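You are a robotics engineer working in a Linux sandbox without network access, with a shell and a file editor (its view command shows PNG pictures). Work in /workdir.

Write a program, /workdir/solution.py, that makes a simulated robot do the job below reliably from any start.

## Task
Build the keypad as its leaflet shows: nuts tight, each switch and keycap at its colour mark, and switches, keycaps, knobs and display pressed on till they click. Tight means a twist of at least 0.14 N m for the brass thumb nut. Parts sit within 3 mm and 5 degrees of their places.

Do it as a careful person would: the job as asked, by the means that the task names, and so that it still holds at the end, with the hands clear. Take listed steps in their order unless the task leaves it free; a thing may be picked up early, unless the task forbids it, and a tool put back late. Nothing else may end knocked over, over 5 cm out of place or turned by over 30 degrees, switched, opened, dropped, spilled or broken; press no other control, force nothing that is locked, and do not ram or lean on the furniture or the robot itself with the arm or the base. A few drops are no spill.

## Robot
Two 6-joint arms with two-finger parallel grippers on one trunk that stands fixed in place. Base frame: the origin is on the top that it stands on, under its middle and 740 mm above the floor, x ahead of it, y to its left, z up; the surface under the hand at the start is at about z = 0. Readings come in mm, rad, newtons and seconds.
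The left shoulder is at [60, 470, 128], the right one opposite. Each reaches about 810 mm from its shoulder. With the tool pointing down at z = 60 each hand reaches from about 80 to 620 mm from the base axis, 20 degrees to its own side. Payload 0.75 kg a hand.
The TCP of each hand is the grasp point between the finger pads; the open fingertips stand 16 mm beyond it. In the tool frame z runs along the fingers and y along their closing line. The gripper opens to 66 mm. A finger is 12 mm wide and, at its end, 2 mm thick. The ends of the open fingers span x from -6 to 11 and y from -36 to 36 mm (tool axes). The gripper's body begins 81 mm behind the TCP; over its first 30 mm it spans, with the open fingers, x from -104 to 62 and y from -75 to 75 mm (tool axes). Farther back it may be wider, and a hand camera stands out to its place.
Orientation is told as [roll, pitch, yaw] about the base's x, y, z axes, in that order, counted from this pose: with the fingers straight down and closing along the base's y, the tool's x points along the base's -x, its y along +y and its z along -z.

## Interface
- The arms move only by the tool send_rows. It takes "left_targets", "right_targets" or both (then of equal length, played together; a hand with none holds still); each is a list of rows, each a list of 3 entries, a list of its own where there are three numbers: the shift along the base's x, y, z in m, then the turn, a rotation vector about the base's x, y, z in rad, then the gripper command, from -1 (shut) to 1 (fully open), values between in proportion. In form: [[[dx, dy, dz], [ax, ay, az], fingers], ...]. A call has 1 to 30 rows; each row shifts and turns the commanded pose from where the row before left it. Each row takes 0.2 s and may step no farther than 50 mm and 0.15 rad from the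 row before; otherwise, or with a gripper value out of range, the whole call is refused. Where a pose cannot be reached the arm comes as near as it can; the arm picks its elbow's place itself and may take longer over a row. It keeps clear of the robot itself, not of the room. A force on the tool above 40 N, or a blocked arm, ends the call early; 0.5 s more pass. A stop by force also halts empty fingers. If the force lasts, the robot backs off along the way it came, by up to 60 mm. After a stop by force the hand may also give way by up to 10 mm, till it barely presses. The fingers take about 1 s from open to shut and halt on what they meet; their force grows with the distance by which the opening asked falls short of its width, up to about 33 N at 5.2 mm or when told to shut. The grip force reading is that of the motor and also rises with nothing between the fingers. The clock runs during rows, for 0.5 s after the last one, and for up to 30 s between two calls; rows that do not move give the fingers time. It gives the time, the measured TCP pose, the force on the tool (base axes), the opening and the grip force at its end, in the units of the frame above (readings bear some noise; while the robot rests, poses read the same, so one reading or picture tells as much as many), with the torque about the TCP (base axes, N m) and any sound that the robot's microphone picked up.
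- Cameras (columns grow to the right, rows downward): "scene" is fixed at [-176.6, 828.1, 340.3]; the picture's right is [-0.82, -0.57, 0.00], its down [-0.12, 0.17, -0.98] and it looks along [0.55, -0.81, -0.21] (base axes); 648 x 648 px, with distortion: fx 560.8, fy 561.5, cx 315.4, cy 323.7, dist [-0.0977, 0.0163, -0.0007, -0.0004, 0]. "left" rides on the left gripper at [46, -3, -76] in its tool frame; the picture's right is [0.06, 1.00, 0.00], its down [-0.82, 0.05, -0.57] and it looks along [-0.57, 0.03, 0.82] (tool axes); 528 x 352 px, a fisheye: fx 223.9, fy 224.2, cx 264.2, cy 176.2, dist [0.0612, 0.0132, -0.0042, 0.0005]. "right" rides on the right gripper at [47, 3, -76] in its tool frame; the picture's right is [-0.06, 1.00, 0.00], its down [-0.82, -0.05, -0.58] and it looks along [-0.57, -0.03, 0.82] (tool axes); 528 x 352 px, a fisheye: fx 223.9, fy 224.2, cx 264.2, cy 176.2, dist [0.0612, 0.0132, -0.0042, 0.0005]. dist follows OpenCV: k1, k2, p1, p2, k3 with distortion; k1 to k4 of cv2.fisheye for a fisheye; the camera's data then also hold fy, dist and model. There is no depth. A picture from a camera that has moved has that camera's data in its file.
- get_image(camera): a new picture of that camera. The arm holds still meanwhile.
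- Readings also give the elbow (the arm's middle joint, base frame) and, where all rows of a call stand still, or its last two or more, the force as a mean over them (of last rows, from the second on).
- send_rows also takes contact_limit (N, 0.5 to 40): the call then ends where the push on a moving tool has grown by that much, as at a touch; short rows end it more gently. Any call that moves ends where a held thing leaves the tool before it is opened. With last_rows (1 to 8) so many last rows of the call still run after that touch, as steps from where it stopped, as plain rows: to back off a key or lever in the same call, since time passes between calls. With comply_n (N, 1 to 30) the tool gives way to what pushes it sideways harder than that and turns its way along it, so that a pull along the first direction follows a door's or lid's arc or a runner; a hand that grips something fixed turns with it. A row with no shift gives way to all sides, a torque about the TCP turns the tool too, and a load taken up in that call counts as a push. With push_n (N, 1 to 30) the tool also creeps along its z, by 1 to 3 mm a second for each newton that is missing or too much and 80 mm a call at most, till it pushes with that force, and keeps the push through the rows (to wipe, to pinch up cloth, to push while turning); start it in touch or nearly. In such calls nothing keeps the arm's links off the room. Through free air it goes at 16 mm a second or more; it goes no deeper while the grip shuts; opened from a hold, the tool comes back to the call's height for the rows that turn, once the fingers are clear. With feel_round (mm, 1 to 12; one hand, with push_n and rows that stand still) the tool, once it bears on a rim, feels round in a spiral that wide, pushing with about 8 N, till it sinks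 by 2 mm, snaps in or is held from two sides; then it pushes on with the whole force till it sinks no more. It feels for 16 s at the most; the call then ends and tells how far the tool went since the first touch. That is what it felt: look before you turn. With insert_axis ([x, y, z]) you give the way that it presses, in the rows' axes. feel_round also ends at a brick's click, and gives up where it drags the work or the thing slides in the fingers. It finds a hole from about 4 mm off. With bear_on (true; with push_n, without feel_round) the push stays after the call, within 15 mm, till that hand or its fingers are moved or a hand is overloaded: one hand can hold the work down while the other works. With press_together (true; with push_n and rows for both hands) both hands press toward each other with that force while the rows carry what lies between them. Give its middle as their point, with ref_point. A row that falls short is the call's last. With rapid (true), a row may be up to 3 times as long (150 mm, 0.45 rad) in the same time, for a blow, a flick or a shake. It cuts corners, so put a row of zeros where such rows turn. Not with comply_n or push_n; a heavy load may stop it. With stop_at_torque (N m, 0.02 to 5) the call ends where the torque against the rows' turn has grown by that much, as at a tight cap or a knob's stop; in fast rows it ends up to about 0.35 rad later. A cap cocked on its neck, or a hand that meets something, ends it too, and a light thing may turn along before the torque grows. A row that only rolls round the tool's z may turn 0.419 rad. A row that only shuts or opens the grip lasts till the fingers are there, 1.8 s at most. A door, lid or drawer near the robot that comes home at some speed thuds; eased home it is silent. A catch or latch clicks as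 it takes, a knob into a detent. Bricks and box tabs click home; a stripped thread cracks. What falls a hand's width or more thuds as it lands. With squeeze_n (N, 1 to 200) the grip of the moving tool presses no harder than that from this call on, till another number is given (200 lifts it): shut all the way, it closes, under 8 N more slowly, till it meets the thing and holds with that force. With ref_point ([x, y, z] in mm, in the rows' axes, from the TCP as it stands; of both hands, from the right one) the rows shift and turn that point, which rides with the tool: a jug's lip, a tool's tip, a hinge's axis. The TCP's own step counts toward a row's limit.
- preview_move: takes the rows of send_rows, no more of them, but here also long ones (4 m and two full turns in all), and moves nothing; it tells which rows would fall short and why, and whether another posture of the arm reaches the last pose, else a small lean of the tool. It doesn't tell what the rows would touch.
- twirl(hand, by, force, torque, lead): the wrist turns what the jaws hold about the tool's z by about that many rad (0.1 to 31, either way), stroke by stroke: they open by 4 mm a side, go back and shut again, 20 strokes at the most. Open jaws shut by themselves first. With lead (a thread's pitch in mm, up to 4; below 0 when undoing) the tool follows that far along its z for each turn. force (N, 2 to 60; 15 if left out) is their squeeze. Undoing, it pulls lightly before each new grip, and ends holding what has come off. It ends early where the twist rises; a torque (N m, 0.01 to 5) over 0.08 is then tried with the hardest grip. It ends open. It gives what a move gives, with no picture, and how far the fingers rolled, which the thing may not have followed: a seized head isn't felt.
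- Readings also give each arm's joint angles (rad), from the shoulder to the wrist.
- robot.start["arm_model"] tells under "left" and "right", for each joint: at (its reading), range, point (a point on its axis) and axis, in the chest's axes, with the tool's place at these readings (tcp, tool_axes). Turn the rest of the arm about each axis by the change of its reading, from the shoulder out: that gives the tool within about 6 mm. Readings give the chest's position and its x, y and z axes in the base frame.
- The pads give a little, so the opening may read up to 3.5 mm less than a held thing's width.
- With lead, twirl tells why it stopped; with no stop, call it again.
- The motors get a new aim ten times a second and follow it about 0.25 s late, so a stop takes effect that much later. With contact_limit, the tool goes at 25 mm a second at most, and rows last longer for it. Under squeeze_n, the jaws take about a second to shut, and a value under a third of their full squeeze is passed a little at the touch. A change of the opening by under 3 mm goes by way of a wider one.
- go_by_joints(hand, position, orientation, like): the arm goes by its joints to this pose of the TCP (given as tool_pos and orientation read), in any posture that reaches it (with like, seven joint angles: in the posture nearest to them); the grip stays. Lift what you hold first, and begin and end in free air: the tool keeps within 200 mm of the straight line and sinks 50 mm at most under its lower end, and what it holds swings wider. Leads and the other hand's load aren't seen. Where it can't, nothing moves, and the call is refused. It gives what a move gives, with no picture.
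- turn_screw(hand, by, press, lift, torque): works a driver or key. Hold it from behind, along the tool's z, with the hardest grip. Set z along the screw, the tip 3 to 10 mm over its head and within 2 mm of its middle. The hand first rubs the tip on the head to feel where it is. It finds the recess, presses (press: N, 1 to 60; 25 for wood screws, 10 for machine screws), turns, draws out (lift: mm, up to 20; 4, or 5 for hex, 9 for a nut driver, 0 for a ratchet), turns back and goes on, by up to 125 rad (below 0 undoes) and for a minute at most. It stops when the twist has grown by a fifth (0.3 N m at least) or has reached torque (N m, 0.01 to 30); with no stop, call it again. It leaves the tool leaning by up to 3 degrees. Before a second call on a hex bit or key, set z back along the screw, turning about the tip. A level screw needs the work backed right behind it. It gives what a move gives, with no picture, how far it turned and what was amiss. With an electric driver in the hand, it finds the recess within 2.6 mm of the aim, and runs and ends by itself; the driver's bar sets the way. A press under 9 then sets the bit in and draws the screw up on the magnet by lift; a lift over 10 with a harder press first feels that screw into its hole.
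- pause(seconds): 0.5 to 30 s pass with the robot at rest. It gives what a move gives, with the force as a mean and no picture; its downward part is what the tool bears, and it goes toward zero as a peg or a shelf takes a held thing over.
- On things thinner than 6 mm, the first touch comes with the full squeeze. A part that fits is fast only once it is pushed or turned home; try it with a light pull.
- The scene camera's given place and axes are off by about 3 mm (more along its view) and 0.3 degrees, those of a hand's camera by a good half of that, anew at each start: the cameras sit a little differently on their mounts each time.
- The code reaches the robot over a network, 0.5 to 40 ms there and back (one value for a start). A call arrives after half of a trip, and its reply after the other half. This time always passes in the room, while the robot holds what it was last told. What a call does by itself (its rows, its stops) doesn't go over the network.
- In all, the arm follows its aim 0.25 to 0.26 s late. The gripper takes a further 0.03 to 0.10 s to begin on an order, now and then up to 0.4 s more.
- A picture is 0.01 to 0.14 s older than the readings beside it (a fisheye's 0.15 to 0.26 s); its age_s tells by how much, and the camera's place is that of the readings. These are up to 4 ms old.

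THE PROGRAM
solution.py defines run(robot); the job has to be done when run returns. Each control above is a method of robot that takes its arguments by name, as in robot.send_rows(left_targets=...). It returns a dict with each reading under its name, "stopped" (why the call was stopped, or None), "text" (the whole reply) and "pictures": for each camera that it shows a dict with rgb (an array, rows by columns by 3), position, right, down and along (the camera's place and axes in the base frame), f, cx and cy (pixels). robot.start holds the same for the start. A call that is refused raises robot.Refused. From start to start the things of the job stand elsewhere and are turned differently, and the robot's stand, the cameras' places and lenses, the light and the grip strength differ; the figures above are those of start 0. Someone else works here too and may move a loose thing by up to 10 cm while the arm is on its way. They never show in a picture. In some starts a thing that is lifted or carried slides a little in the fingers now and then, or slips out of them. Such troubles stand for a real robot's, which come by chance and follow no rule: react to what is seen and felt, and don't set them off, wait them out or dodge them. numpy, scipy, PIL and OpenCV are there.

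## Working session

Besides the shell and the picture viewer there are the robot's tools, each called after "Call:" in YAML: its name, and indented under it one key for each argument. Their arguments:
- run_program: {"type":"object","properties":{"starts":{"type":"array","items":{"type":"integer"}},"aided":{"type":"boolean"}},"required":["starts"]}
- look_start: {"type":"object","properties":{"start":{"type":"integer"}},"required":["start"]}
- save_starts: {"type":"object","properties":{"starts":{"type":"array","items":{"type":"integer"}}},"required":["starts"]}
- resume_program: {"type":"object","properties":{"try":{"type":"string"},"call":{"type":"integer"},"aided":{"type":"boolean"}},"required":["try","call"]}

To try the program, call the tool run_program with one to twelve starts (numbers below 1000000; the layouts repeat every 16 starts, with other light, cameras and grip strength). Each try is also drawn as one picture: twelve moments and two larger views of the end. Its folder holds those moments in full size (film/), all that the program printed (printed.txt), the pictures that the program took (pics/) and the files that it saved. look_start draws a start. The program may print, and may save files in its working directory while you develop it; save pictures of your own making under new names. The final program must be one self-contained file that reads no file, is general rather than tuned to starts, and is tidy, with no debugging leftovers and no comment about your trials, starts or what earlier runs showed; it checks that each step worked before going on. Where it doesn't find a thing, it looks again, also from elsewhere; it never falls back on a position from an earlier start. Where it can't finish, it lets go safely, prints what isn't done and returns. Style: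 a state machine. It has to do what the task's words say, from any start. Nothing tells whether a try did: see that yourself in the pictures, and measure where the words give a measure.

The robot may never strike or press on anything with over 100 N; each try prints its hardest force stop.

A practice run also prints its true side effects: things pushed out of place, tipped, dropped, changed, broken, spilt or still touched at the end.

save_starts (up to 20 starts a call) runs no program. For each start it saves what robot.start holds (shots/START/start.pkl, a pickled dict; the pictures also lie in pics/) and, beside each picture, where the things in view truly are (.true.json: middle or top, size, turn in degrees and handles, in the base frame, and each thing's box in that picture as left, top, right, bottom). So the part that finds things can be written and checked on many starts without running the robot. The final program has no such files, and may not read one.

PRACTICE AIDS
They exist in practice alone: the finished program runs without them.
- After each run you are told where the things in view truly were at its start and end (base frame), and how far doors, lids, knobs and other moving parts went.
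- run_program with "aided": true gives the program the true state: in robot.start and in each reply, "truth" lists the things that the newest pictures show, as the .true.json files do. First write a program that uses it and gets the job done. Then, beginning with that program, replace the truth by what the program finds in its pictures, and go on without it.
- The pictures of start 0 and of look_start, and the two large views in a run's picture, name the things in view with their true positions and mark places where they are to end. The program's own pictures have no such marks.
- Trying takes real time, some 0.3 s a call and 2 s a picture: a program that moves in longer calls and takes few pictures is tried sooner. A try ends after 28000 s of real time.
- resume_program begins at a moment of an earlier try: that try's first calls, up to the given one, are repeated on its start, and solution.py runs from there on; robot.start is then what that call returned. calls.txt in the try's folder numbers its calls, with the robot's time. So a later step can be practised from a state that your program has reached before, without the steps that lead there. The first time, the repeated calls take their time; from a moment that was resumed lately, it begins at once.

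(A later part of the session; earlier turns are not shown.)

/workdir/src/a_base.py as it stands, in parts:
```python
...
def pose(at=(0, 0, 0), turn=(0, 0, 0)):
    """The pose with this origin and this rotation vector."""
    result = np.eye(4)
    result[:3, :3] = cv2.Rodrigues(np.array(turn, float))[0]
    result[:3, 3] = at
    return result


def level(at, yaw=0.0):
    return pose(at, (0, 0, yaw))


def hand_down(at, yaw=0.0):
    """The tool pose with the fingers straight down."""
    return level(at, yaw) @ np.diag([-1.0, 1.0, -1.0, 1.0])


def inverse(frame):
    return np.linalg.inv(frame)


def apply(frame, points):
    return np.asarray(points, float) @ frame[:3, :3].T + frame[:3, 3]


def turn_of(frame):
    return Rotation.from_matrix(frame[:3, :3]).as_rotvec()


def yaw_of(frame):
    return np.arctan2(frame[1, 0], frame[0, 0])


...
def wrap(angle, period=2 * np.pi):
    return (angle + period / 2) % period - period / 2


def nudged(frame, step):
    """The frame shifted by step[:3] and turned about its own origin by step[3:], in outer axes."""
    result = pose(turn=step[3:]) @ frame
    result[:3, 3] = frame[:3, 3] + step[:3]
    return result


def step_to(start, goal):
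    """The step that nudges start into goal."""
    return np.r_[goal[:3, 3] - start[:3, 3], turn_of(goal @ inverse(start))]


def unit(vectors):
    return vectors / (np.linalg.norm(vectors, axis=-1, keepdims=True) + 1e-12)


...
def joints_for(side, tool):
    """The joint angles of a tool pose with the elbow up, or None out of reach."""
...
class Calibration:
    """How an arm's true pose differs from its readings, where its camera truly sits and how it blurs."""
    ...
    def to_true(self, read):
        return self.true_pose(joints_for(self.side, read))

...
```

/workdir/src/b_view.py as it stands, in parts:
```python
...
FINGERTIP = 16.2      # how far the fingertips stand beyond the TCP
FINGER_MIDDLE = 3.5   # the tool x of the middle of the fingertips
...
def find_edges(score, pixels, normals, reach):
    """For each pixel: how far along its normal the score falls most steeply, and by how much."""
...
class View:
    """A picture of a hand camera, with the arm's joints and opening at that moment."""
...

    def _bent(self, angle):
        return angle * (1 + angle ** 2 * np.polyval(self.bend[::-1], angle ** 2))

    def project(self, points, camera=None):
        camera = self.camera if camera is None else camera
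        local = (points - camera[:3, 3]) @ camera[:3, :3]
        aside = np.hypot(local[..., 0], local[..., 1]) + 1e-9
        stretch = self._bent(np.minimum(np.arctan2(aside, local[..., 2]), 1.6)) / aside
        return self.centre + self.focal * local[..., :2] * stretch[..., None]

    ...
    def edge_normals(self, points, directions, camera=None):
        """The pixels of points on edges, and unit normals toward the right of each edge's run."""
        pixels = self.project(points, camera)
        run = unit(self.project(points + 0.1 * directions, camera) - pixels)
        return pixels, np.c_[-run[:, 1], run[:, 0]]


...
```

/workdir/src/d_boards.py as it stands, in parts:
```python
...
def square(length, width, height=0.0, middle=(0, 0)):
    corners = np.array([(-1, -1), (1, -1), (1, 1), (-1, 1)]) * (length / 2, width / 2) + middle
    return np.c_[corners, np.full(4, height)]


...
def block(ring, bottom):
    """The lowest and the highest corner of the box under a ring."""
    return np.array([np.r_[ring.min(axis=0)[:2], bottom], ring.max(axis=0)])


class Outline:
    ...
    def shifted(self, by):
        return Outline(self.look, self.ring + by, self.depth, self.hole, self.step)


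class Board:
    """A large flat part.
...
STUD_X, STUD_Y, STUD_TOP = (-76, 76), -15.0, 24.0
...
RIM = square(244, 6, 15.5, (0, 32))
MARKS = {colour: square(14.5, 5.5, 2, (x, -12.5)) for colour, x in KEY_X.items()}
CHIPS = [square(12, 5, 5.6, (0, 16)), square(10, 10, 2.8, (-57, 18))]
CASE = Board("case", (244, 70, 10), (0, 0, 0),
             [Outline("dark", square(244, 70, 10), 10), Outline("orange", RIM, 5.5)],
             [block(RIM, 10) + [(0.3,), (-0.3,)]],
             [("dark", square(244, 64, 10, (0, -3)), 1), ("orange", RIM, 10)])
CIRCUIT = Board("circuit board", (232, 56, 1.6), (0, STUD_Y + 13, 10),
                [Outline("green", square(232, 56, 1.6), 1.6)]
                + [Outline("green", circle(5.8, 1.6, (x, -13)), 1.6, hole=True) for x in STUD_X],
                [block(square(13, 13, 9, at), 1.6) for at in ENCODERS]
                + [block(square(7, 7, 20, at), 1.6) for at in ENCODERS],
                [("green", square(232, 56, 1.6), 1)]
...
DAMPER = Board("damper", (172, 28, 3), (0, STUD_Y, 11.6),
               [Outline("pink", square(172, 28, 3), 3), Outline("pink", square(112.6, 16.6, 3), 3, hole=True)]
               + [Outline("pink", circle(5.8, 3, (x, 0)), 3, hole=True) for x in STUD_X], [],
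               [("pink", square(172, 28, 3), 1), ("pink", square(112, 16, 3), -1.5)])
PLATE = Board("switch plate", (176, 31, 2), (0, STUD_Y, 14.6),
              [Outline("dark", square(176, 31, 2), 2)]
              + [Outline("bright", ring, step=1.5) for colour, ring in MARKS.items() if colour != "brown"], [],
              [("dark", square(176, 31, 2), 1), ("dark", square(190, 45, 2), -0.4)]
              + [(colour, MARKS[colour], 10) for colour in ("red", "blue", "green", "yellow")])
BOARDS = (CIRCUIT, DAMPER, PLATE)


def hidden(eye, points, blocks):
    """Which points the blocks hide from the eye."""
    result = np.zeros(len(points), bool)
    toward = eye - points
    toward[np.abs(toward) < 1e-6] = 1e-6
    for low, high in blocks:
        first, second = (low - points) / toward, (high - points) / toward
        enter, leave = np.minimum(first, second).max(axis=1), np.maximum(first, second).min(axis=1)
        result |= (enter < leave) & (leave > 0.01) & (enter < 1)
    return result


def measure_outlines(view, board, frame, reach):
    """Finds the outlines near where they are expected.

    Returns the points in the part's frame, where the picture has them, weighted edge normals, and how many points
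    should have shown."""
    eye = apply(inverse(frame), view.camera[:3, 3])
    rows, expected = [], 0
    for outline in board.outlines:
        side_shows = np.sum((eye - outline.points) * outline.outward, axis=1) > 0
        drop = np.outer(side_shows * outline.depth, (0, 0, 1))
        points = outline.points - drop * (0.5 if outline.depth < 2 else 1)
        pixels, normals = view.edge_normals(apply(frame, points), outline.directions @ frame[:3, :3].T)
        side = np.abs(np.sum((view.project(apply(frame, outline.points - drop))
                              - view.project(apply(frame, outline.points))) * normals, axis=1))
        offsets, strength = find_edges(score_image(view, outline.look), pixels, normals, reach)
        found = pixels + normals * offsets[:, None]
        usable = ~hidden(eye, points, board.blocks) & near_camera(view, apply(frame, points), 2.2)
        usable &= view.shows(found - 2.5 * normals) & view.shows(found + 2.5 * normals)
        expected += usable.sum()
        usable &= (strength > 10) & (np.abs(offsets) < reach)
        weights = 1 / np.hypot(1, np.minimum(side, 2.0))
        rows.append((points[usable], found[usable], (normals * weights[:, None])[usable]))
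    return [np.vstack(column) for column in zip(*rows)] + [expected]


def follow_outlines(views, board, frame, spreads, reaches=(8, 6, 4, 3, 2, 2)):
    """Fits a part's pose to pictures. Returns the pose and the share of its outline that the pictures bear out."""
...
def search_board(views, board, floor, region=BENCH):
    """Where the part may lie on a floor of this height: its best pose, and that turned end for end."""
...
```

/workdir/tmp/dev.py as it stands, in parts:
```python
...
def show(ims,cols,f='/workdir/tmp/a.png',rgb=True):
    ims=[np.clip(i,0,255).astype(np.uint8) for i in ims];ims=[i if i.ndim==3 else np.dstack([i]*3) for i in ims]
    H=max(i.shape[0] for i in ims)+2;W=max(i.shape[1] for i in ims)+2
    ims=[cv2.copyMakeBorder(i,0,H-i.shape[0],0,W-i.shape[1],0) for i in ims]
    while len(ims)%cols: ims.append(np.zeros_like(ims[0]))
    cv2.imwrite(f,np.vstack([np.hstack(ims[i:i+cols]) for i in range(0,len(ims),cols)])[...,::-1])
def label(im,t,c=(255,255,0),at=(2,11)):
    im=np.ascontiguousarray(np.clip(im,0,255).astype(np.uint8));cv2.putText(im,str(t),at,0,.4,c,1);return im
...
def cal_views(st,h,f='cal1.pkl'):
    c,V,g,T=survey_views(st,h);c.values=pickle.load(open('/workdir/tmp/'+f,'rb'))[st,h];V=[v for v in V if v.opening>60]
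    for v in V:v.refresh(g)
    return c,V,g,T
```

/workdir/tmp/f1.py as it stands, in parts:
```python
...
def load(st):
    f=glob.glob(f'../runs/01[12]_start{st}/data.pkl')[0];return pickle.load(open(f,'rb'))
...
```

```bash
cd /workdir/src; python - <<'E'
s=open('d_boards.py').read()
i=s.index('        side_shows =');j=s.index('        offsets, strength = find_edges(score_image')
s=s[:i]+'''        # Where a side shows, a narrow one blurs into the top edge; of a wide one the lower edge is taken.
        drop = np.outer((np.sum((eye - outline.points) * outline.outward, axis=1) > 0) * outline.depth, (0, 0, 1))
        directions = outline.directions @ frame[:3, :3].T
        pixels, normals = view.edge_normals(apply(frame, outline.points), directions)
        side = np.abs(np.sum((view.project(apply(frame, outline.points - drop)) - pixels) * normals, axis=1))
        wide = (side > 5) | (outline.look == "dark")
        points = outline.points - drop * np.where(wide, 1, 0.5)[:, None]
        pixels, normals = view.edge_normals(apply(frame, points), directions)
'''+s[j:]
s=s.replace("weights = 1 / np.hypot(1, np.minimum(side, 2.0))","weights = 1 / np.hypot(1, np.where(wide, np.minimum(side, 1.5), side))")
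s=s.replace("square(14.5, 5.5, 2, (x, -12.5))","square(14.2, 5.5, 2, (x, -12.2))")
open('d_boards.py','w').write(s)
E
cat > m_arm.py <<'E'


# ---------------------------------------------------------------- moving an arm

FULL_OPENING = 66.0
TRAVEL_HEIGHT = 95.0
UP = np.array([0, 0, 1.0])


class Trouble(Exception):
    """A step did not work out."""


def raised(frame, by):
    return pose(by * UP) @ frame


def reach_of(side, points):
    """How far points lie from a shoulder, seen from above."""
    return np.linalg.norm(np.asarray(points)[..., :2] - SHOULDERS[side][:2], axis=-1)


def line(start, goal, pace):
    """Poses along the straight way from start to goal, pace mm apart at most."""
    step = step_to(start, goal)
    count = int(np.ceil(max(np.linalg.norm(step[:3]) / pace, np.linalg.norm(step[3:]) / 0.12, 1)))
    return [nudged(start, step * k / count) for k in range(1, count + 1)]


class Arm:
    """One arm with its camera. Goals are true poses; the calibration turns them into commands."""

    def __init__(self, robot, side):
        self.robot, self.side = robot, side
        self.calibration = Calibration(side)
        self.gains = (1, 1, 1)
        self.reply = robot.start
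        self.aim = self.read_pose()
        self.lag = np.zeros(6)      # how far the joints stay behind their aim at the end of a descent
        self.gap = FULL_OPENING

    def reading(self, name):
        return np.array(self.reply[f"{self.side}_{name}"])

    def read_pose(self):
        frame = hand_down(self.reading("tool_pos"))
        frame[:3, :3] = Rotation.from_euler("xyz", self.reading("orientation")).as_matrix() @ frame[:3, :3]
        return frame

    def true_pose(self):
        return self.calibration.to_true(self.read_pose())

    def to_read(self, goal):
        read = self.calibration.to_read(goal)
        if read is None:
            raise Trouble(f"the {self.side} arm does not reach there")
        return read

    def look(self):
        picture = self.robot.get_image(camera=self.side)["pictures"][self.side]
        return View(picture, self.calibration, float(self.reading("opening")), self.gains)

    def follow(self, aims, **options):
        """Sends one row for each commanded pose. Returns why the arm stopped early, if it did."""
        fingers = float(np.clip(2 * self.gap / FULL_OPENING - 1, -1, 1))
        for first in range(0, len(aims), 30):
            batch = aims[first:first + 30]
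            steps = [step_to(a, b) for a, b in zip([self.aim] + batch, batch)]
            rows = [[(step[:3] / 1000).tolist(), step[3:].tolist(), fingers] for step in steps]
            self.reply = self.robot.send_rows(**{f"{self.side}_targets": rows}, **options)
            if self.reply["stopped"]:
                self.aim = self.read_pose()
                return self.reply["stopped"]
            self.aim = batch[-1]
        return None

    def move(self, aims):
        stopped = self.follow(aims)
        if stopped:
            raise Trouble(f"the {self.side} arm was stopped on its way: {stopped}")

    def shift(self, step, pace=20.0, rest=0, **options):
        """Shifts (and turns) the commanded pose in a straight line."""
        aims = line(self.aim, nudged(self.aim, np.r_[step, np.zeros(6 - len(step))]), pace)
        return self.follow(aims + aims[-1:] * rest, **options)

    def arc(self, start, goal, pace):
        """Commanded poses along an arc about the shoulder, with the wrist turning within its range."""
        shoulder = SHOULDERS[self.side]
        ends = [joints_for(self.side, frame) for frame in (start, goal)]
        if any(joints is None for joints in ends):
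            return line(start, goal, pace)
        spin = (ends[1][0] - ends[0][0]) - (ends[1][5] - ends[0][5])
        lean = turn_of(level((0, 0, 0), -spin) @ goal @ inverse(start))
        polar = [np.array([np.hypot(*p[:2]), np.arctan2(p[1], p[0]), p[2]])
                 for p in (start[:3, 3] - shoulder, goal[:3, 3] - shoulder)]
        change = polar[1] - polar[0]
        length = np.linalg.norm(change * (1, max(polar[0][0], polar[1][0]), 1))
        count = int(np.ceil(max(length / pace, (abs(spin) + np.linalg.norm(lean)) / 0.14, 1)))
        aims = []
        for share in np.arange(1, count + 1) / count:
            radius, bearing, height = polar[0] + share * change
            frame = level((0, 0, 0), share * spin) @ pose(turn=share * lean) @ start
            frame[:3, 3] = shoulder + (radius * np.cos(bearing), radius * np.sin(bearing), height)
            aims.append(frame)
        return aims

    def way_to(self, aim, over, pace):
        """Commanded poses that lead up to the height over, across, and down to the aim."""
        first, last = (raised(frame, max(over - frame[2, 3], 0)) for frame in (self.aim, aim))
        rise = line(self.aim, first, 25) if first[2, 3] > self.aim[2, 3] + 1 else []
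        sink = line(last, aim, 25) if last[2, 3] > aim[2, 3] + 1 else [aim]
        return rise + self.arc(first, last, pace) + sink

    def go(self, goal, over=0.0, pace=40.0):
        """Moves to about this pose, crossing at the height over or higher."""
        self.move(self.way_to(self.to_read(goal), over, pace))

    def land(self, goal, tolerance=0.5, over=0.0, pace=40.0, rise=14.0):
        """Comes down onto this pose, and again until it is within tolerance. Returns the step that is left.

        Coming from a leaning, turned pose above, all joints take up their friction the same way each time."""
        read = self.to_read(goal)
        outward = unit(np.r_[read[:2, 3] - SHOULDERS[self.side][:2], 0])
        for attempt in range(5):
            aim = nudged(read, self.lag)
            above = nudged(aim, np.r_[rise * UP, 0.05 * outward + 0.03 * UP])
            way = line(self.aim, above, 20) if attempt else self.way_to(above, over, pace)
            self.move(way + [above] + line(above, raised(aim, rise / 2), 4) + line(raised(aim, rise / 2), aim, 4) + [aim])
            miss = step_to(self.read_pose(), read)
            self.lag = self.lag + miss * (0.8 if attempt else 1)
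            if np.linalg.norm(miss * (1, 1, 0.4, 40, 40, 60)) < tolerance * (1 + attempt / 4):
                break
        return miss

    def set_gap(self, gap, **options):
        self.gap = gap
        self.follow([self.aim] * 2, **options)
E
cat > ../tmp/exp.py <<'E'
# experiment helpers: exec'd inside solution.py during development
exec(open('/workdir/tmp/dev.py').read())
LOG=open('log.txt','w');REC=[]
def log(*a): print(*a,file=LOG,flush=True)
def start_no(): return int(os.getcwd().split('start')[-1].split('_')[0])
class Spy:
    "logs the calls; keeps the truth"
    def __init__(s,robot,n=0): s.r=robot;s.start=robot.start;s.n=n;s.truth={};s.Refused=robot.Refused;s.verbose=False
    def __getattr__(s,name):
        f=getattr(s.r,name)
        def call(**k):
            r=f(**k);s.n+=1
            for t in r.get('truth') or []: s.truth[t['name']]=t
            if name!='get_image' and (s.verbose or r.get('stopped') or name!='send_rows'): log('  #%d'%s.n,name,{a:b for a,b in k.items() if 'targets' not in a},'|',text(r))
            return r
        return call
def text(r):
    import re
    return ' '.join(l for l in r['text'].split('\n') if not re.match(r'(left_|right_|chest|time:)',l))[:400]
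def calibrated(robot,st=None):
    st=start_no() if st is None else st;A={};cal=pickle.load(open('/workdir/tmp/cal1.pkl','rb'))
    for h in('left','right'):
        a=Arm(robot,h);c,V,g,T=cal_views(st%16,h);a.calibration=c;a.gains=g;a.views=V;A[h]=a
    return A['left'],A['right']
def snap(a,tag=''):
    r=a.robot.get_image(camera=a.side);p=r['pictures'][a.side]
    d=dict(h=a.side,pic=p,tag=tag,op=float(a.reading('opening')),truth=r.get('truth'),cal=a.calibration.values.copy(),mount=a.calibration.mount,gains=a.gains,blur=a.calibration.blur)
    os.makedirs('rec',exist_ok=True);pickle.dump(d,open('rec/%04d.pkl'%a.robot.n,'wb'))
    return View(p,a.calibration,float(a.reading('opening')),a.gains)
def state(a,tag=''):
    t=a.true_pose();log('#%d'%a.robot.n,tag,'t=%.1f'%a.reply['time'],'true',t[:3,3],'aim-read',step_to(a.read_pose(),a.aim)*[1,1,1,1e3,1e3,1e3],'F',a.reading('contact_force'),'op',a.reading('opening'),a.reading('finger_force'),a.reply['stopped'] or '')
def ps(F): return '%s %s'%(F[:3,3],np.degrees(Rotation.from_matrix(F[:3,:3]).as_euler('xyz')))
def tr(robot,name):
    t=robot.truth.get(name);return t and (name,t['centre'],t['yaw'],t['tilt'],t['foot_top_z'])
def aimed(at,yaw,pitch,dist):
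    "tool pose that looks at 'at' from pitch (>0: fingers lean forward), camera 'dist' away, target 15deg off the tool axis"
    R=level((0,0,0),yaw)@pose(turn=(0,-pitch,0))@hand_down((0,0,0))
    p=np.array([46,0,-76])+dist*np.array([-np.sin(.3),0,np.cos(.3)])
    R[:3,3]=np.array(at)-R[:3,:3]@p;return R
def keep(robot,arms,**k):
    pickle.dump(dict(n=robot.n,arms={a.side:dict(aim=a.aim,lag=a.lag,gap=a.gap,reply={x:y for x,y in a.reply.items() if x!='pictures'},cal=a.calibration.values) for a in arms},**k),open('keep%d.pkl'%robot.n,'wb'));log('KEPT',robot.n)
def restore(robot,arms,f):
    D=pickle.load(open('/workdir/runs/'+f,'rb'));robot.n=D['n']
    for a in arms:
        d=D['arms'][a.side];a.aim,a.lag,a.gap,a.reply=d['aim'],d['lag'],d['gap'],d['reply'];a.calibration.values=d['cal']
    return D
E
cat >> ../tmp/dev.py <<'E'
def recs(run):
    out={}
    for f in sorted(glob.glob(f'/workdir/runs/{run}/rec/*.pkl')):
        d=pickle.load(open(f,'rb'));c=Calibration(d['h']);c.values=d['cal'];c.mount=d['mount'];c.blur=d['blur'];v=View(d['pic'],c,d['op'],d['gains']);v.tag=d['tag'];v.truth={t['name']:t for t in d['truth'] or []};v.n=int(f[-8:-4]);out[v.n]=v
    return out
def flip(v,s=1): return label(cv2.resize(v.rgb[::-1,::-1],None,fx=s,fy=s,interpolation=cv2.INTER_CUBIC),f'{v.n} {v.tag}')
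E
cat > ../solution.py <<'E'
exec(open('/workdir/tmp/exp.py').read())
def grip_pose(at,yaw):
    "fingertips' middle at this point"
    return hand_down(at,yaw)@pose((-FINGER_MIDDLE,0,-FINGERTIP))
def run(robot):
    robot=Spy(robot);L,R=calibrated(robot)
    sc,F=search_board(L.views,CASE,8,np.array([(60,-250),(560,250)]))
    LEVEL=[5,5,2,.003,.003,.05]
    F,q=follow_outlines(L.views,CASE,F,LEVEL);log('case',ps(F),q)
    y0=yaw_of(F);y1=np.radians(-28);y1=y0+wrap(y1-y0,np.pi);goal=level((300,-20,8),y1)
    def j6(T): return joints_for('left',T)[5]
    k=min((0,np.pi),key=lambda k:max(abs(j6(hand_down(f[:3,3]+(0,0,30),yaw_of(f)+k))) for f in (F,goal)))
    G=grip_pose((0,32,10.8),k);log('k',k,j6(F@G),j6(goal@G))
    L.go(raised(F@G,60),over=95);v=snap(L,'case')
    F,q=follow_outlines([v],CASE,F,LEVEL);log('case',ps(F),q)
    L.gap=24
    for i in range(3):
        n=robot.n;m=L.land(raised(F@G,12+i));log('land',robot.n-n,m*[1,1,1,1e3,1e3,1e3]);state(L)
    v=snap(L,'case near');F,q=follow_outlines([v],CASE,F,LEVEL,(4,3,2,2));log('case',ps(F),q)
    m=L.land(raised(F@G,8));state(L)
    L.shift((0,0,-8+m[2]),4,rest=1);state(L,'down');keep(robot,(L,R),F=F,G=G,goal=goal)
    robot.verbose=True
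    L.set_gap(0);state(L,'shut');v=snap(L,'shut');held=inverse(v.tool)@F
    L.shift((0,0,30),6,rest=1);state(L,'lifted');v=snap(L,'lifted');log(tr(robot,'keypad case'))
    H,q=follow_outlines([v],CASE,v.tool@held,[3,3,5,.2,.2,.05]);log('held',ps(H),q)
    L.move(line(L.aim,raised(L.to_read(goal@G),25),15));state(L,'over');v=snap(L,'over');log(tr(robot,'keypad case'))
    L.shift((0,0,-30),5,rest=1);state(L,'set');L.set_gap(24);state(L,'open');L.shift((0,0,60));v=snap(L,'after');log(tr(robot,'keypad case'))
    F,q=follow_outlines([v],CASE,goal,LEVEL,(16,12,8,6,4,3,2,2));log('case',ps(F),q);keep(robot,(L,R),F=F)
E
```

```text
(no output)
```

Call:
run_program:
  starts: [2,8]
  aided: true

```text
start 2: the program ran to its end; ended at 47 s after 28 calls; force stops 0; side effects: none; picture: runs/014_start2/film.png
truly, at the start (base frame, mm): keypad case middle [275.0, 1.0, 20.0], turned -88.0 degrees; keypad circuit board middle [256.0, 281.0, 29.0], turned -88.0 degrees; damper frame middle [337.0, 284.0, 22.0], turned -88.0 degrees; switch plate middle [401.0, 286.0, 21.0], turned -88.0 degrees; brass thumb nut middle [405.0, -168.0, 15.0], turned 97.0 degrees; brass thumb nut middle [391.0, -222.0, 15.0], turned -88.0 degrees; red key switch middle [229.0, -314.0, 15.0], turned 103.0 degrees; brown key switch middle [176.0, -125.0, 7.0], turned 34.0 degrees; blue key switch middle [41.0, -315.0, 7.0], turned -144.0 degrees; white key switch middle [87.0, -187.0, 7.0], turned -8.0 degrees; green key switch middle [284.0, -352.0, 15.0], turned -88.0 degrees; yellow key switch middle [198.0, -198.0, 7.0], turned 116.0 degrees; red keycap middle [320.0, -170.0, 13.0], turned -101.0 degrees; brown keycap middle [338.0, -354.0, 13.0], turned -88.0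 degrees; blue keycap middle [301.0, -269.0, 13.0], turned -39.0 degrees; white keycap middle [215.0, -483.0, 5.0], turned -72.0 degrees
truly, at the end (base frame, mm): keypad case middle [295.0, -19.0, 20.0], turned -29.0 degrees; keypad circuit board middle [256.0, 281.0, 29.0], turned -88.0 degrees; damper frame middle [337.0, 284.0, 22.0], turned -88.0 degrees; switch plate middle [401.0, 286.0, 21.0], turned -88.0 degrees; brass thumb nut middle [405.0, -168.0, 15.0], turned 97.0 degrees; brass thumb nut middle [391.0, -222.0, 15.0], turned -88.0 degrees; red key switch middle [229.0, -314.0, 15.0], turned 103.0 degrees; brown key switch middle [176.0, -125.0, 7.0], turned 34.0 degrees; blue key switch middle [41.0, -315.0, 7.0], turned -144.0 degrees; white key switch middle [87.0, -187.0, 7.0], turned -8.0 degrees; green key switch middle [284.0, -352.0, 15.0], turned -88.0 degrees; yellow key switch middle [198.0, -198.0, 7.0], turned 116.0 degrees; red keycap middle [320.0, -170.0, 13.0], turned -101.0 degrees; brown keycap middle [338.0, -354.0, 13.0], turned -88.0 degrees; blue keycap middle [301.0, -269.0, 13.0], turned -39.0 degrees; white keycap middle [215.0, -483.0, 5.0], turned -72.0 degrees

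start 8: the program ran to its end; ended at 52 s after 31 calls; force stops 0; side effects: none; picture: runs/014_start8/film.png
truly, at the start (base frame, mm): keypad case middle [411.0, 25.0, 20.0], turned 91.0 degrees; keypad circuit board middle [248.0, 290.0, 29.0], turned -90.0 degrees; damper frame middle [329.0, 290.0, 22.0], turned -90.0 degrees; switch plate middle [392.0, 290.0, 21.0], turned -90.0 degrees; brass thumb nut middle [412.0, -149.0, 15.0], turned -32.0 degrees; brass thumb nut middle [389.0, -231.0, 15.0], turned -108.0 degrees; red key switch middle [241.0, -309.0, 15.0], turned -72.0 degrees; brown key switch middle [157.0, -57.0, 7.0], turned -66.0 degrees; blue key switch middle [206.0, -442.0, 7.0], turned -85.0 degrees; white key switch middle [271.0, -253.0, 15.0], turned 30.0 degrees; green key switch middle [250.0, -389.0, 15.0], turned 136.0 degrees; yellow key switch middle [218.0, -160.0, 15.0], turned -57.0 degrees; red keycap middle [287.0, -189.0, 13.0], turned 65.0 degrees; brown keycap middle [307.0, -347.0, 13.0], turned -90.0 degrees; blue keycap middle [341.0, -247.0, 13.0], turned 102.0 degrees; white keycap middle [293.0, -419.0, 13.0], turned -55.0 degrees
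truly, at the end (base frame, mm): keypad case middle [290.0, -24.0, 20.0], turned 151.0 degrees; keypad circuit board middle [248.0, 290.0, 29.0], turned -90.0 degrees; damper frame middle [329.0, 290.0, 22.0], turned -90.0 degrees; switch plate middle [392.0, 290.0, 21.0], turned -90.0 degrees; brass thumb nut middle [412.0, -149.0, 15.0], turned -32.0 degrees; brass thumb nut middle [389.0, -231.0, 15.0], turned -108.0 degrees; red key switch middle [241.0, -309.0, 15.0], turned -72.0 degrees; brown key switch middle [157.0, -57.0, 7.0], turned -66.0 degrees; blue key switch middle [206.0, -442.0, 7.0], turned -85.0 degrees; white key switch middle [271.0, -253.0, 15.0], turned 30.0 degrees; green key switch middle [250.0, -389.0, 15.0], turned 136.0 degrees; yellow key switch middle [218.0, -160.0, 15.0], turned -57.0 degrees; red keycap middle [287.0, -189.0, 13.0], turned 65.0 degrees; brown keycap middle [307.0, -347.0, 13.0], turned -90.0 degrees; blue keycap middle [341.0, -247.0, 13.0], turned 102.0 degrees; white keycap middle [293.0, -419.0, 13.0], turned -55.0 degrees
```

```bash
cd /workdir; cat runs/014_start2/log.txt; cut -c1-220 runs/014_start8/log.txt | grep -v '^  #'; ls runs/014_start2; head -5 runs/014_start2/calls.txt; cd tmp; python -c "
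from dev import *
show([flip(v) for v in recs('014_start2').values()],3)"
```

```text
case [275.64   5.93   7.79] [  0.09   0.45 -87.33] 0.7791861240827218
k 0 0.43860040507093523 -0.5738929335680698
case [275.56   5.49   5.47] [  0.12   0.47 -87.55] 0.6703296703296703
land 2 [-0.27 -0.29  0.39  1.18  1.22  4.19]
#4  t=12.1 true [307.89   3.42  44.12] aim-read [ 2.46 -1.18 -0.82  4.44 -3.53  1.69] F [0.6 0.4 1.2] op 23.5 0.1 
land 5 [-0.48  0.81 -3.31 -0.81 -0.78 -2.83]
#9  t=22.0 true [308.13   2.35  48.82] aim-read [ 2.95 -0.05 -0.25 -0.11 -6.99 -0.21] F [0.5 0.6 0.8] op 23.5 0.2 
land 2 [-0.39  0.31  0.58 -0.85  1.25 -1.04]
#11  t=26.0 true [308.02   2.83  45.93] aim-read [ 2.58 -0.29  3.18 -3.62 -6.36  1.38] F [ 0.  -2.3  1. ] op 23.5 0.0 
case [275.55   5.79   5.27] [  0.15   0.47 -87.44] 0.5646551724137931
#17  t=35.9 true [306.48   2.31  41.69] aim-read [ 3.84 -0.   -1.32  5.26 -3.79  3.11] F [-0.1 -0.9  1.1] op 23.5 0.0 
#18 down t=37.3 true [306.9    2.71  32.76] aim-read [ 3.34 -0.4  -1.82  5.26 -3.79  3.11] F [-0.4 -0.2  5. ] op 23.5 0.2 
KEPT 18
  #19 send_rows {} | left joints allow a turn about the tool's z of: [2.443, -3.491]
#19 shut t=38.6 true [307.55   3.04  32.92] aim-read [ 2.64 -0.7  -2.02  6.36 -9.75 -1.59] F [-0.9 -1.   6.1] op 6.6 32.6 
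  #21 send_rows {} | left joints allow a turn about the tool's z of: [2.443, -3.491]
#21 lifted t=40.4 true [305.94   8.61  42.37] aim-read [  4.44  -6.2   18.88 -31.51 -23.22   4.61] F [-1.7  3.5 -5.9] op 6.6 32.9 
('keypad case', [274.0, 8.0, 29.0], -88.0, 1, [14.0, 43.0])
held [274.34  14.92  16.65] [  3.57   2.16 -87.73] 0.6373056994818653
  #23 send_rows {} | left joints allow a turn about the tool's z of: [3.491, -2.443]
#23 over t=42.8 true [312.94  11.85  42.4 ] aim-read [  5.43  -5.23  18.03 -40.27  -9.72  16.8 ] F [-0.7  0.8 -6.3] op 6.6 32.9 
('keypad case', [293.0, -18.0, 27.0], -29.0, 3, [12.0, 43.0])
  #25 send_rows {} | left joints allow a turn about the tool's z of: [3.491, -2.443]
#25 set t=44.8 true [314.79  11.27  33.06] aim-read [  3.43  -4.73  -2.77 -18.37   4.04   4.58] F [-2.8  4.3 11.1] op 6.6 33.1 
  #26 send_rows {} | left joints allow a turn about the tool's z of: [3.491, -2.443]
#26 open t=45.9 true [317.9   11.49  32.87] aim-read [  0.23  -4.93  -2.67 -10.32   3.99  -4.37] F [-1.8  5.   6.9] op 23.4 0.0 
  #27 send_rows {} | left joints allow a turn about the tool's z of: [3.491, -2.443]
('keypad case', [295.0, -19.0, 20.0], -29.0, 0, [8.0, 32.0])
case [297.08 -15.44  11.74] [ -0.02   0.03 -28.45] 0.6398305084745762
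KEPT 28
case [416.93  33.32   7.38] [ 0.49 -0.11 92.16] 0.7856477166821995
k 3.141592653589793 0.6007652657908518 -0.6687059512666824
case [417.55  32.68   5.33] [ 0.52 -0.12 92.11] 0.6236162361623616
land 5 [ 0.17 -0.09 -0.95 -0.81  0.22  3.53]
#7  t=16.5 true [385.8   28.04  45.57] aim-read [  4.28  -1.43   5.54 -18.54 -40.89   4.74] F [ 3.8 -4.7  0.3] op 24.4 0.0 
land 2 [ 0.06  0.12 -1.25  1.28  6.2   1.13]
#9  t=20.6 true [385.91  27.81  46.91] aim-read [  3.86  -0.88   1.13 -10.9  -35.64   4.6 ] F [ 2.5 -3.   0.6] op 24.4 0.1 
land 5 [ 0.65  0.62 -0.55  1.19  2.22 -1.84]
#14  t=30.5 true [385.32  27.32  47.17] aim-read [  3.85  -0.21  -5.81  -1.52 -30.04   2.01] F [ 0.7 -1.2  1.1] op 24.4 0.1 
case [417.19  32.66   5.55] [ 0.54 -0.11 92.19] 0.575107296137339
#20  t=40.5 true [386.07  27.66  41.46] aim-read [  3.62  -0.22  -3.61  -3.86 -33.46   2.16] F [ 1.3 -2.3  0.1] op 24.4 0.0 
#21 down t=41.8 true [386.09  27.38  35.16] aim-read [  3.52   0.08  -5.93   0.18 -30.52   2.1 ] F [ 0.4 -1.6  1. ] op 24.4 0.0 
KEPT 21
#22 shut t=43.1 true [385.66  27.19  33.46] aim-read [  3.92   0.28  -4.23   3.18 -29.56   3.1 ] F [ 0.3 -2.3  4.5] op 6.5 33.7 
#24 lifted t=45.0 true [381.55  33.08  44.23] aim-read [  8.22  -5.62  15.07 -33.4  -57.95   9.33] F [-2.8  3.2 -7.6] op 7.1 33.1 
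('keypad case', [406.0, 32.0, 28.0], 91.0, 4, [13.0, 44.0])
held [411.22  42.21  16.59] [ 7.17 -1.29 92.11] 0.717948717948718
#26 over t=47.4 true [285.34 -43.45  51.42] aim-read [  2.8   -6.5    8.5  -13.08 -22.59  11.72] F [-2.7  7.  -6.9] op 7.1 33.5 
('keypad case', [288.0, -20.0, 36.0], 151.0, 2, [23.0, 49.0])
#28 set t=49.4 true [286.99 -47.63  34.11] aim-read [ 1.   -2.2  -4.2   8.41 -8.75  0.48] F [ 1.6 -4.1  8.6] op 7.1 32.7 
#29 open t=50.7 true [284.01 -50.7   34.08] aim-read [ 4.    0.8  -4.2  18.53 -5.63  7.4 ] F [ 0.5 -4.8  5.1] op 23.6 0.1 
('keypad case', [290.0, -24.0, 20.0], 151.0, 0, [8.0, 32.0])
case [297.92 -16.52   8.94] [  0.02  -0.02 151.81] 0.6081632653061224
KEPT 31
calls.txt
film
film.png
keep18.pkl
keep28.pkl
log.txt
pics
printed.txt
rec
solution.py
1 7.9 s send_rows
2 8.0 s get_image
3 10.2 s send_rows
4 12.1 s send_rows
5 14.2 s send_rows
```

View /workdir/tmp/a.png

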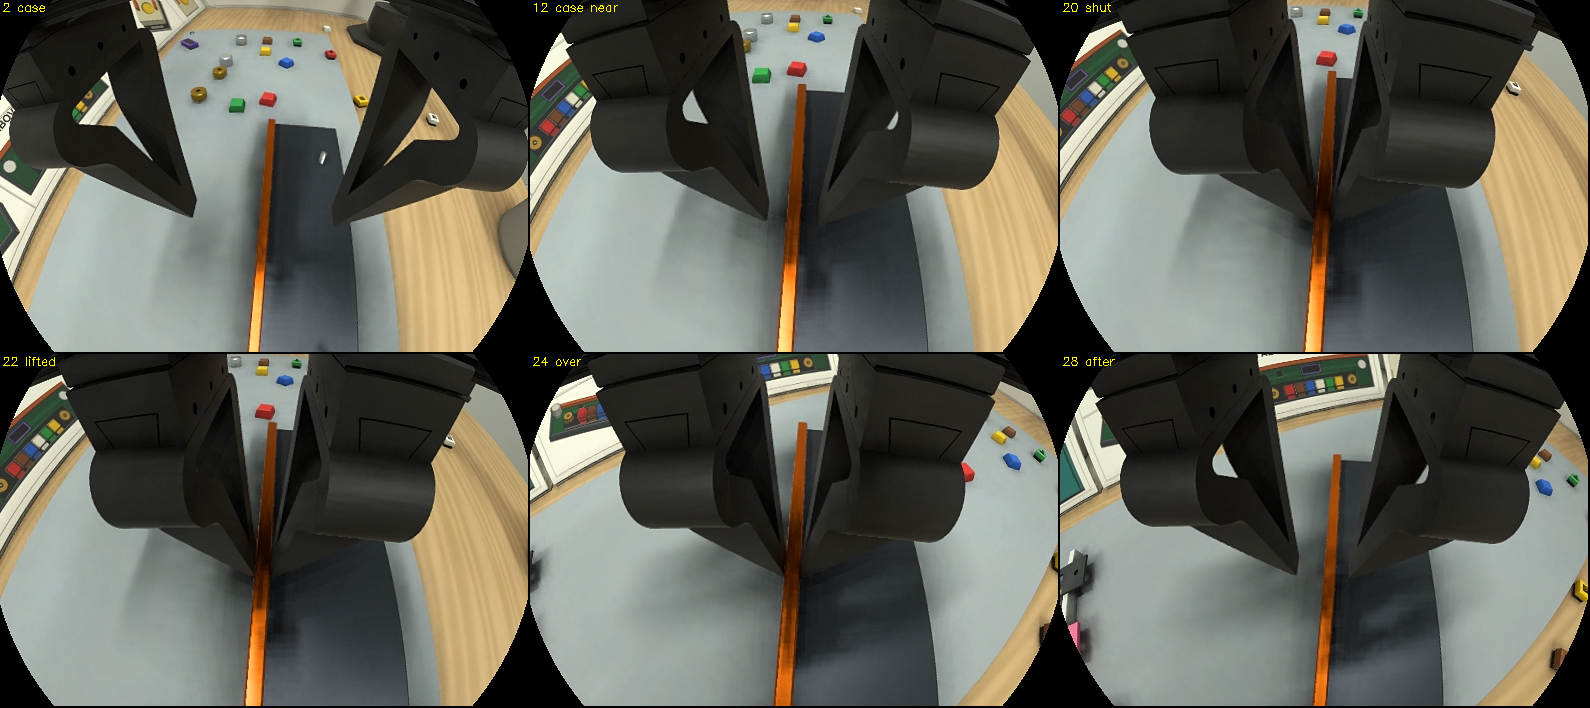

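```bash
cd /workdir
python - <<'E'
s=open('src/m_arm.py').read()
s=s.replace("rise=14.0","rise=24.0").replace("line(above, raised(aim, rise / 2), 4) + line(raised(aim, rise / 2), aim, 4) + [aim])","line(above, raised(aim, 12), 7) + line(raised(aim, 12), aim, 4) + [aim])").replace("(1, 1, 0.4, 40, 40, 60)","(1, 1, 0.25, 30, 30, 60)")
s=s.replace('''    def set_gap(''','''    def sink_to(self, height, beyond=3.0):
        """Lowers the tool to this true height, aiming at most beyond mm deeper. Returns how far above it stays."""
        left = self.true_pose()[2, 3] - height
        room = left + beyond
        while left > 0.5 and room > 0.3:
            step = min(max(left - 0.7, 0.8), room)
            self.shift(-step * UP, pace=3.0, rest=1)
            room, left = room - step, self.true_pose()[2, 3] - height
        return left

    def set_gap(''')
open('src/m_arm.py','w').write(s)
s=open('src/d_boards.py').read()
s=s.replace('''BOARDS = (CIRCUIT, DAMPER, PLATE)
''','''BOARDS = (CIRCUIT, DAMPER, PLATE)


def stack(boards, blocks=()):
    """The case with these boards on it, as one part."""
    outlines, blocks = list(CASE.outlines), CASE.blocks + list(blocks)
    for board in boards:
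        blocks += [entry + board.seat for entry in board.blocks]
        blocks.append(block(square(*board.size), 0) + board.seat + [(0.3,), (-0.3,)])
        shown = board.outlines[1:] if board is PLATE else board.outlines[:board is CIRCUIT or PLATE not in boards]
        outlines += [outline.shifted(board.seat) for outline in shown]
    areas = [("green", square(232, 56, 11.6, CIRCUIT.seat[:2]), 1), ("orange", RIM, 10)] if boards else CASE.areas
    return Board("keypad", CASE.size, CASE.seat, outlines, blocks, areas)
''')
open('src/d_boards.py','w').write(s)
s=open('src/b_view.py').read()
s=s.replace('''    def _bent(''','''    def blank(self, points, margin=3):
        """Leaves out the pixels of a thing in the hand."""
        hull = cv2.convexHull(np.round(self.project(points)).astype(np.int32))
        covered = cv2.fillConvexPoly(np.zeros(self.free.shape, np.uint8), hull, 1)
        self.free = self.free * (1 - cv2.dilate(covered, np.ones((2 * margin + 1, 2 * margin + 1), np.uint8)))

    def _bent(''')
open('src/b_view.py','w').write(s)
E
cat > solution.py <<'E'
exec(open('/workdir/tmp/exp.py').read())
def grip_pose(at,yaw):
    "fingertips' middle at this point"
    return hand_down(at,yaw)@pose((-FINGER_MIDDLE,0,-FINGERTIP))
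LEVEL=[5,5,2,.003,.003,.05]
N={'case':'keypad case','circuit board':'keypad circuit board','switch plate':'switch plate','damper':'damper frame'}
def run(robot):
    robot=Spy(robot);L,R=calibrated(robot);st=start_no()
    F=restore(robot,(L,R),{2:'014_start2/keep28.pkl',8:'014_start8/keep31.pkl'}[st])['F'];F[2,3]=8
    placed=[]
    for B in BOARDS:
        sc,P=search_board(L.views,B,20,np.array([(60,100),(560,450)]));P,q=follow_outlines(L.views,B,P,LEVEL)
        seat=F@pose(B.seat)
        opts=[(grip_pose((-32*np.cos(k),0,-1.5),k),k) for k in (0,np.pi)]
        G,k=min(opts,key=lambda o:reach_of('left',(seat@o[0])[:3,3]))
        L.gap=66
        L.go(raised(seat@G@pose((40,0,0)),42),over=70);v=snap(L,'case')
        F,q=follow_outlines([v],stack(placed),F,LEVEL);log('case',ps(F),q,tr(robot,N['case']))
        F=level(F[:3,3],yaw_of(F));seat=F@pose(B.seat)
        L.go(raised(P@G@pose((40,0,0)),40),over=80);v=snap(L,'board')
        P,q=follow_outlines([v],B,P,LEVEL);log(B.name,ps(P),q,tr(robot,N[B.name]));P=level(P[:3,3],yaw_of(P))
        L.gap=min(66,B.size[1]+14)
        n=robot.n;m=L.land(raised(P@G,8),1.0);log('land',robot.n-n,m*[1,1,1,1e3,1e3,1e3]);state(L)
        log('sink',L.sink_to((P@G)[2,3]));state(L)
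        L.set_gap(0);state(L,'shut');held=inverse(L.true_pose())@P
        L.go(raised(seat@inverse(held),35),over=80,pace=30);state(L,'over');v=snap(L,'held')
        H,q=follow_outlines([v],B,v.tool@held,[2,2,2,.03,.03,.02],(6,4,3,2,2));log('held',q,ps(inverse(v.tool@held)@H),tr(robot,N[B.name]));held=inverse(v.tool)@H
        top=STUD_TOP-B.seat[2]
        n=robot.n;m=L.land(raised(seat@inverse(held),top+2),.5);log('land',robot.n-n,m*[1,1,1,1e3,1e3,1e3]);state(L)
        v=snap(L,'hover');H,q=follow_outlines([v],B,v.tool@held,[1,1,1,.01,.01,.01],(3,2,2));log('hover',q,ps(inverse(seat)@H),tr(robot,N[B.name]),tr(robot,N['case']))
        keep(robot,(L,R),F=F,held=held)
        log('sink',L.sink_to((seat@inverse(held))[2,3]+(7.5 if B is CIRCUIT else 3)));state(L)
        v=snap(L,'down');H,q=follow_outlines([v],B,v.tool@held,[1,1,1,.05,.05,.01],(6,4,3,2,2));log('down',q,ps(inverse(seat)@H),tr(robot,N[B.name]),tr(robot,N['case']))
        L.set_gap(min(66,B.size[1]+8));L.shift((0,0,40));placed.append(B);v=snap(L,'after');log('after',tr(robot,N[B.name]),tr(robot,N['case']))
    keep(robot,(L,R),F=F)
E
```

```text
(no output)
```

Call:
resume_program:
  try: "014_start2"
  call: 28
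  aided: true

```text
start 2: the program ran to its end; ended at 149 s after 67 calls; force stops 0; side effects: none; picture: runs/015_start2/film.png
truly, at the start (base frame, mm): keypad case middle [275.0, 1.0, 20.0], turned -88.0 degrees; keypad circuit board middle [256.0, 281.0, 29.0], turned -88.0 degrees; damper frame middle [337.0, 284.0, 22.0], turned -88.0 degrees; switch plate middle [401.0, 286.0, 21.0], turned -88.0 degrees; brass thumb nut middle [405.0, -168.0, 15.0], turned 97.0 degrees; brass thumb nut middle [391.0, -222.0, 15.0], turned -88.0 degrees; red key switch middle [229.0, -314.0, 15.0], turned 103.0 degrees; brown key switch middle [176.0, -125.0, 7.0], turned 34.0 degrees; blue key switch middle [41.0, -315.0, 7.0], turned -144.0 degrees; white key switch middle [87.0, -187.0, 7.0], turned -8.0 degrees; green key switch middle [284.0, -352.0, 15.0], turned -88.0 degrees; yellow key switch middle [198.0, -198.0, 7.0], turned 116.0 degrees; red keycap middle [320.0, -170.0, 13.0], turned -101.0 degrees; brown keycap middle [338.0, -354.0, 13.0], turned -88.0 degrees; blue keycap middle [301.0, -269.0, 13.0], turned -39.0 degrees; white keycap middle [215.0, -483.0, 5.0], turned -72.0 degrees
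truly, at the end (base frame, mm): keypad case middle [295.0, -19.0, 20.0], turned -29.0 degrees; keypad circuit board middle [293.0, -21.0, 29.0], turned -29.0 degrees; damper frame middle [288.0, -32.0, 23.0], turned 151.0 degrees; switch plate middle [287.0, -32.0, 26.0], turned -29.0 degrees; brass thumb nut middle [405.0, -168.0, 15.0], turned 97.0 degrees; brass thumb nut middle [391.0, -222.0, 15.0], turned -88.0 degrees; red key switch middle [229.0, -314.0, 15.0], turned 103.0 degrees; brown key switch middle [176.0, -125.0, 7.0], turned 34.0 degrees; blue key switch middle [41.0, -315.0, 7.0], turned -144.0 degrees; white key switch middle [87.0, -187.0, 7.0], turned -8.0 degrees; green key switch middle [284.0, -352.0, 15.0], turned -88.0 degrees; yellow key switch middle [198.0, -198.0, 7.0], turned 116.0 degrees; red keycap middle [320.0, -170.0, 13.0], turned -101.0 degrees; brown keycap middle [338.0, -354.0, 13.0], turned -88.0 degrees; blue keycap middle [301.0, -269.0, 13.0], turned -39.0 degrees; white keycap middle [215.0, -483.0, 5.0], turned -72.0 degrees
```

```bash
cd /workdir; cut -c1-230 runs/015_start2/log.txt; cd tmp; python -c "
from dev import *
show([flip(v) for v in recs('015_start2').values() if v.tag in ('case','hover','down','after')],4)"
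```

```text
case [295.32 -13.39   6.79] [ -0.01  -0.03 -28.21] 0.9533333333333334 ('keypad case', [295.0, -19.0, 20.0], -29.0, 0, [8.0, 32.0])
circuit board [254.01 285.53  20.64] [ -0.06  -0.03 -87.65] 0.9482758620689655 ('keypad circuit board', [256.0, 281.0, 29.0], -88.0, 0, [20.0, 39.0])
land 2 [-1.13 -0.02 -0.37  2.09 -0.56  2.93]
#34  t=58.6 true [253.92 314.04  43.68] aim-read [ 0.45  0.13 -5.58 13.75 -4.73  2.04] F [-0.5 -0.3  0.1] op 66.1 0.0 
sink -0.05139889030844813
#36  t=60.9 true [253.   314.41  35.28] aim-read [ 1.25 -0.47 -5.73 15.72 -3.68  2.  ] F [-0.6 -1.7  1.7] op 66.1 0.0 
#37 shut t=62.6 true [253.   314.2   35.17] aim-read [ 1.25 -0.27 -5.63 16.7  -2.66  2.96] F [ 0.7 -0.8  3.8] op 55.0 33.2 
#38 over t=66.5 true [267.37   3.46  64.89] aim-read [ 1.85 -4.98  1.64 -8.87  3.9   1.36] F [-0.3  3.5 -0.5] op 55.0 32.9 
held 0.9243243243243243 [1.13 0.43 1.46] [-0.01 -0.17  0.29] ('keypad circuit board', [293.0, -15.0, 64.0], -29.0, 0, [54.0, 74.0])
land 3 [ 0.31  0.01  1.03 -2.53 -0.47  3.64]
#42  t=73.6 true [267.78  -1.18  44.93] aim-read [ 2.93 -1.35  0.58 -5.94 10.88 -0.25] F [-0.3 -0.5  0. ] op 55.0 33.0 
hover 0.9086021505376344 [-0.63 -0.26 14.42] [-0.17  0.02 -0.24] ('keypad circuit board', [293.0, -20.0, 44.0], -29.0, 0, [35.0, 54.0]) ('keypad case', [295.0, -19.0, 20.0], -29.0, 0, [8.0, 32.0])
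KEPT 43
sink 1.939296224688917
#47  t=77.8 true [268.4   -1.    39.39] aim-read [ 2.23 -1.55 -4.41 -1.33 12.8  -2.25] F [-1.3 -0.3 10.1] op 55.0 32.6 
down 0.9301075268817204 [-0.12  0.31  8.95] [-1.55  0.03 -0.22] ('keypad circuit board', [294.0, -20.0, 39.0], -29.0, 0, [29.0, 48.0]) ('keypad case', [295.0, -19.0, 20.0], -29.0, 0, [8.0, 32.0])
after ('keypad circuit board', [293.0, -21.0, 29.0], -29.0, 0, [20.0, 39.0]) ('keypad case', [295.0, -19.0, 20.0], -29.0, 0, [8.0, 32.0])
case [296.15 -13.19   7.37] [  0.02  -0.07 -28.1 ] 0.9354838709677419 ('keypad case', [295.0, -19.0, 20.0], -29.0, 0, [8.0, 32.0])
damper [335.45 288.58  20.72] [-0.02  0.03 92.56] 0.9580152671755725 ('damper frame', [337.0, 284.0, 22.0], -88.0, 0, [20.0, 23.0])
land 2 [-0.88  0.31 -0.68 -1.41 -0.14  2.34]
#57  t=91.0 true [337.61 259.82  44.11] aim-read [  2.7    0.48  -4.99 -25.93  -1.79   4.17] F [-0.6 -0.3  1.2] op 42.0 0.0 
sink -0.082499782410423
#58  t=92.3 true [337.03 260.17  35.34] aim-read [  3.2   -0.02  -4.28 -25.93  -1.79   4.17] F [ 1.1 -0.3  1.4] op 42.0 0.2 
#59 shut t=93.5 true [337.3  260.57  34.63] aim-read [  2.9   -0.42  -3.58 -25.87  -3.77   5.3 ] F [0.4 0.  1.6] op 27.0 33.2 
#60 over t=97.8 true [263.86  -9.98  67.65] aim-read [ 0.22 -3.81  0.41 -6.53  7.55 -4.72] F [-0.1  0.6  0.7] op 27.0 32.8 
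held 0.7620967741935484 [-0.2  -0.52 -0.49] [ 0.13 -0.42  0.02] ('damper frame', [288.0, -27.0, 59.0], 152.0, 0, [57.0, 60.0])
land 5 [-0.46  0.49  0.31  2.88 -4.09 -6.91]
#66  t=109.5 true [265.   -13.86  47.6 ] aim-read [ 3.22 -1.07  2.1  -7.02  3.93 -5.2 ] F [ 0.1 -1.7  1.4] op 27.0 33.2 
hover 0.9227642276422764 [ 0.24 -0.04 14.43] [-0.23  0.39  0.22] ('damper frame', [289.0, -32.0, 39.0], 152.0, 1, [36.0, 41.0]) ('keypad case', [295.0, -19.0, 20.0], -29.0, 0, [8.0, 32.0])
KEPT 67
sink 0.07805574655829872
#69  t=112.3 true [264.99 -13.68  36.65] aim-read [ 3.12 -1.27 -1.03 -2.42  5.91 -3.22] F [-0.6 -0.8  1. ] op 27.0 32.9 
down 0.8658536585365854 [ 0.13 -0.45  3.57] [-0.35 -0.1   0.  ] ('damper frame', [288.0, -32.0, 28.0], 151.0, 1, [26.0, 30.0]) ('keypad case', [295.0, -19.0, 20.0], -29.0, 0, [8.0, 32.0])
after ('damper frame', [288.0, -32.0, 23.0], 151.0, 0, [22.0, 25.0]) ('keypad case', [295.0, -19.0, 20.0], -29.0, 0, [8.0, 32.0])
case [295.21 -12.62   6.6 ] [  0.01   0.01 -28.31] 0.8267326732673267 ('keypad case', [295.0, -19.0, 20.0], -29.0, 0, [8.0, 32.0])
switch plate [397.46 292.39  20.33] [  0.01  -0.02 -87.91] 0.8007518796992481 ('switch plate', [401.0, 286.0, 21.0], -88.0, 0, [20.0, 22.0])
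land 2 [-0.29 -0.02 -0.64 -0.76 -0.22  4.47]
#79  t=128.2 true [396.71 320.91  43.68] aim-read [ 1.94  0.79 -3.43 13.13 -8.26  4.88] F [-0.5  0.9  0.2] op 44.9 0.1 
sink -0.12375329487125697
#82  t=131.4 true [396.36 320.96  34.91] aim-read [ 2.24  0.59 -4.28 13.13 -8.26  4.88] F [-0.2  0.3  0.9] op 44.9 0.1 
#83 shut t=132.7 true [396.14 320.95  34.  ] aim-read [  2.44   0.59  -3.38  14.19 -11.23   3.01] F [ 0.1 -0.7  5.4] op 30.3 33.1 
#84 over t=136.9 true [261.37  -9.72  67.55] aim-read [ 1.48 -2.87  2.51 -8.46  9.43  4.68] F [-1.4  2.8 -0.4] op 30.3 33.2 
held 0.7420634920634921 [0.27 0.46 0.23] [-0.48 -0.17  0.95] ('switch plate', [286.0, -28.0, 59.0], -28.0, 0, [57.0, 60.0])
land 3 [ 0.46 -0.04 -1.23 -2.69 -1.69 -0.59]
#88  t=144.0 true [262.1  -12.44  47.36] aim-read [ 3.4  -0.81 -0.93 -1.26 12.27  0.12] F [0.4 0.5 1. ] op 30.3 33.0 
hover 0.6785714285714286 [-0.61 -0.09 12.35] [ 0.09  0.23 -0.02] ('switch plate', [287.0, -31.0, 38.0], -29.0, 0, [37.0, 40.0]) ('keypad case', [295.0, -19.0, 20.0], -29.0, 0, [8.0, 32.0])
KEPT 89
sink -0.7449202349782382
#91  t=146.3 true [262.78 -13.13  36.97] aim-read [ 2.6  -0.11 -1.94  3.71 12.77 -1.9 ] F [ 0.5 -1.7  1.8] op 30.3 33.1 
down 0.6587301587301587 [ 0.69 -0.45  2.3 ] [-0.12 -0.24 -0.11] ('switch plate', [287.0, -32.0, 28.0], -29.0, 0, [27.0, 30.0]) ('keypad case', [295.0, -19.0, 20.0], -29.0, 0, [8.0, 32.0])
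after ('switch plate', [287.0, -32.0, 26.0], -29.0, 0, [25.0, 27.0]) ('keypad case', [295.0, -19.0, 20.0], -29.0, 0, [8.0, 32.0])
KEPT 95
```

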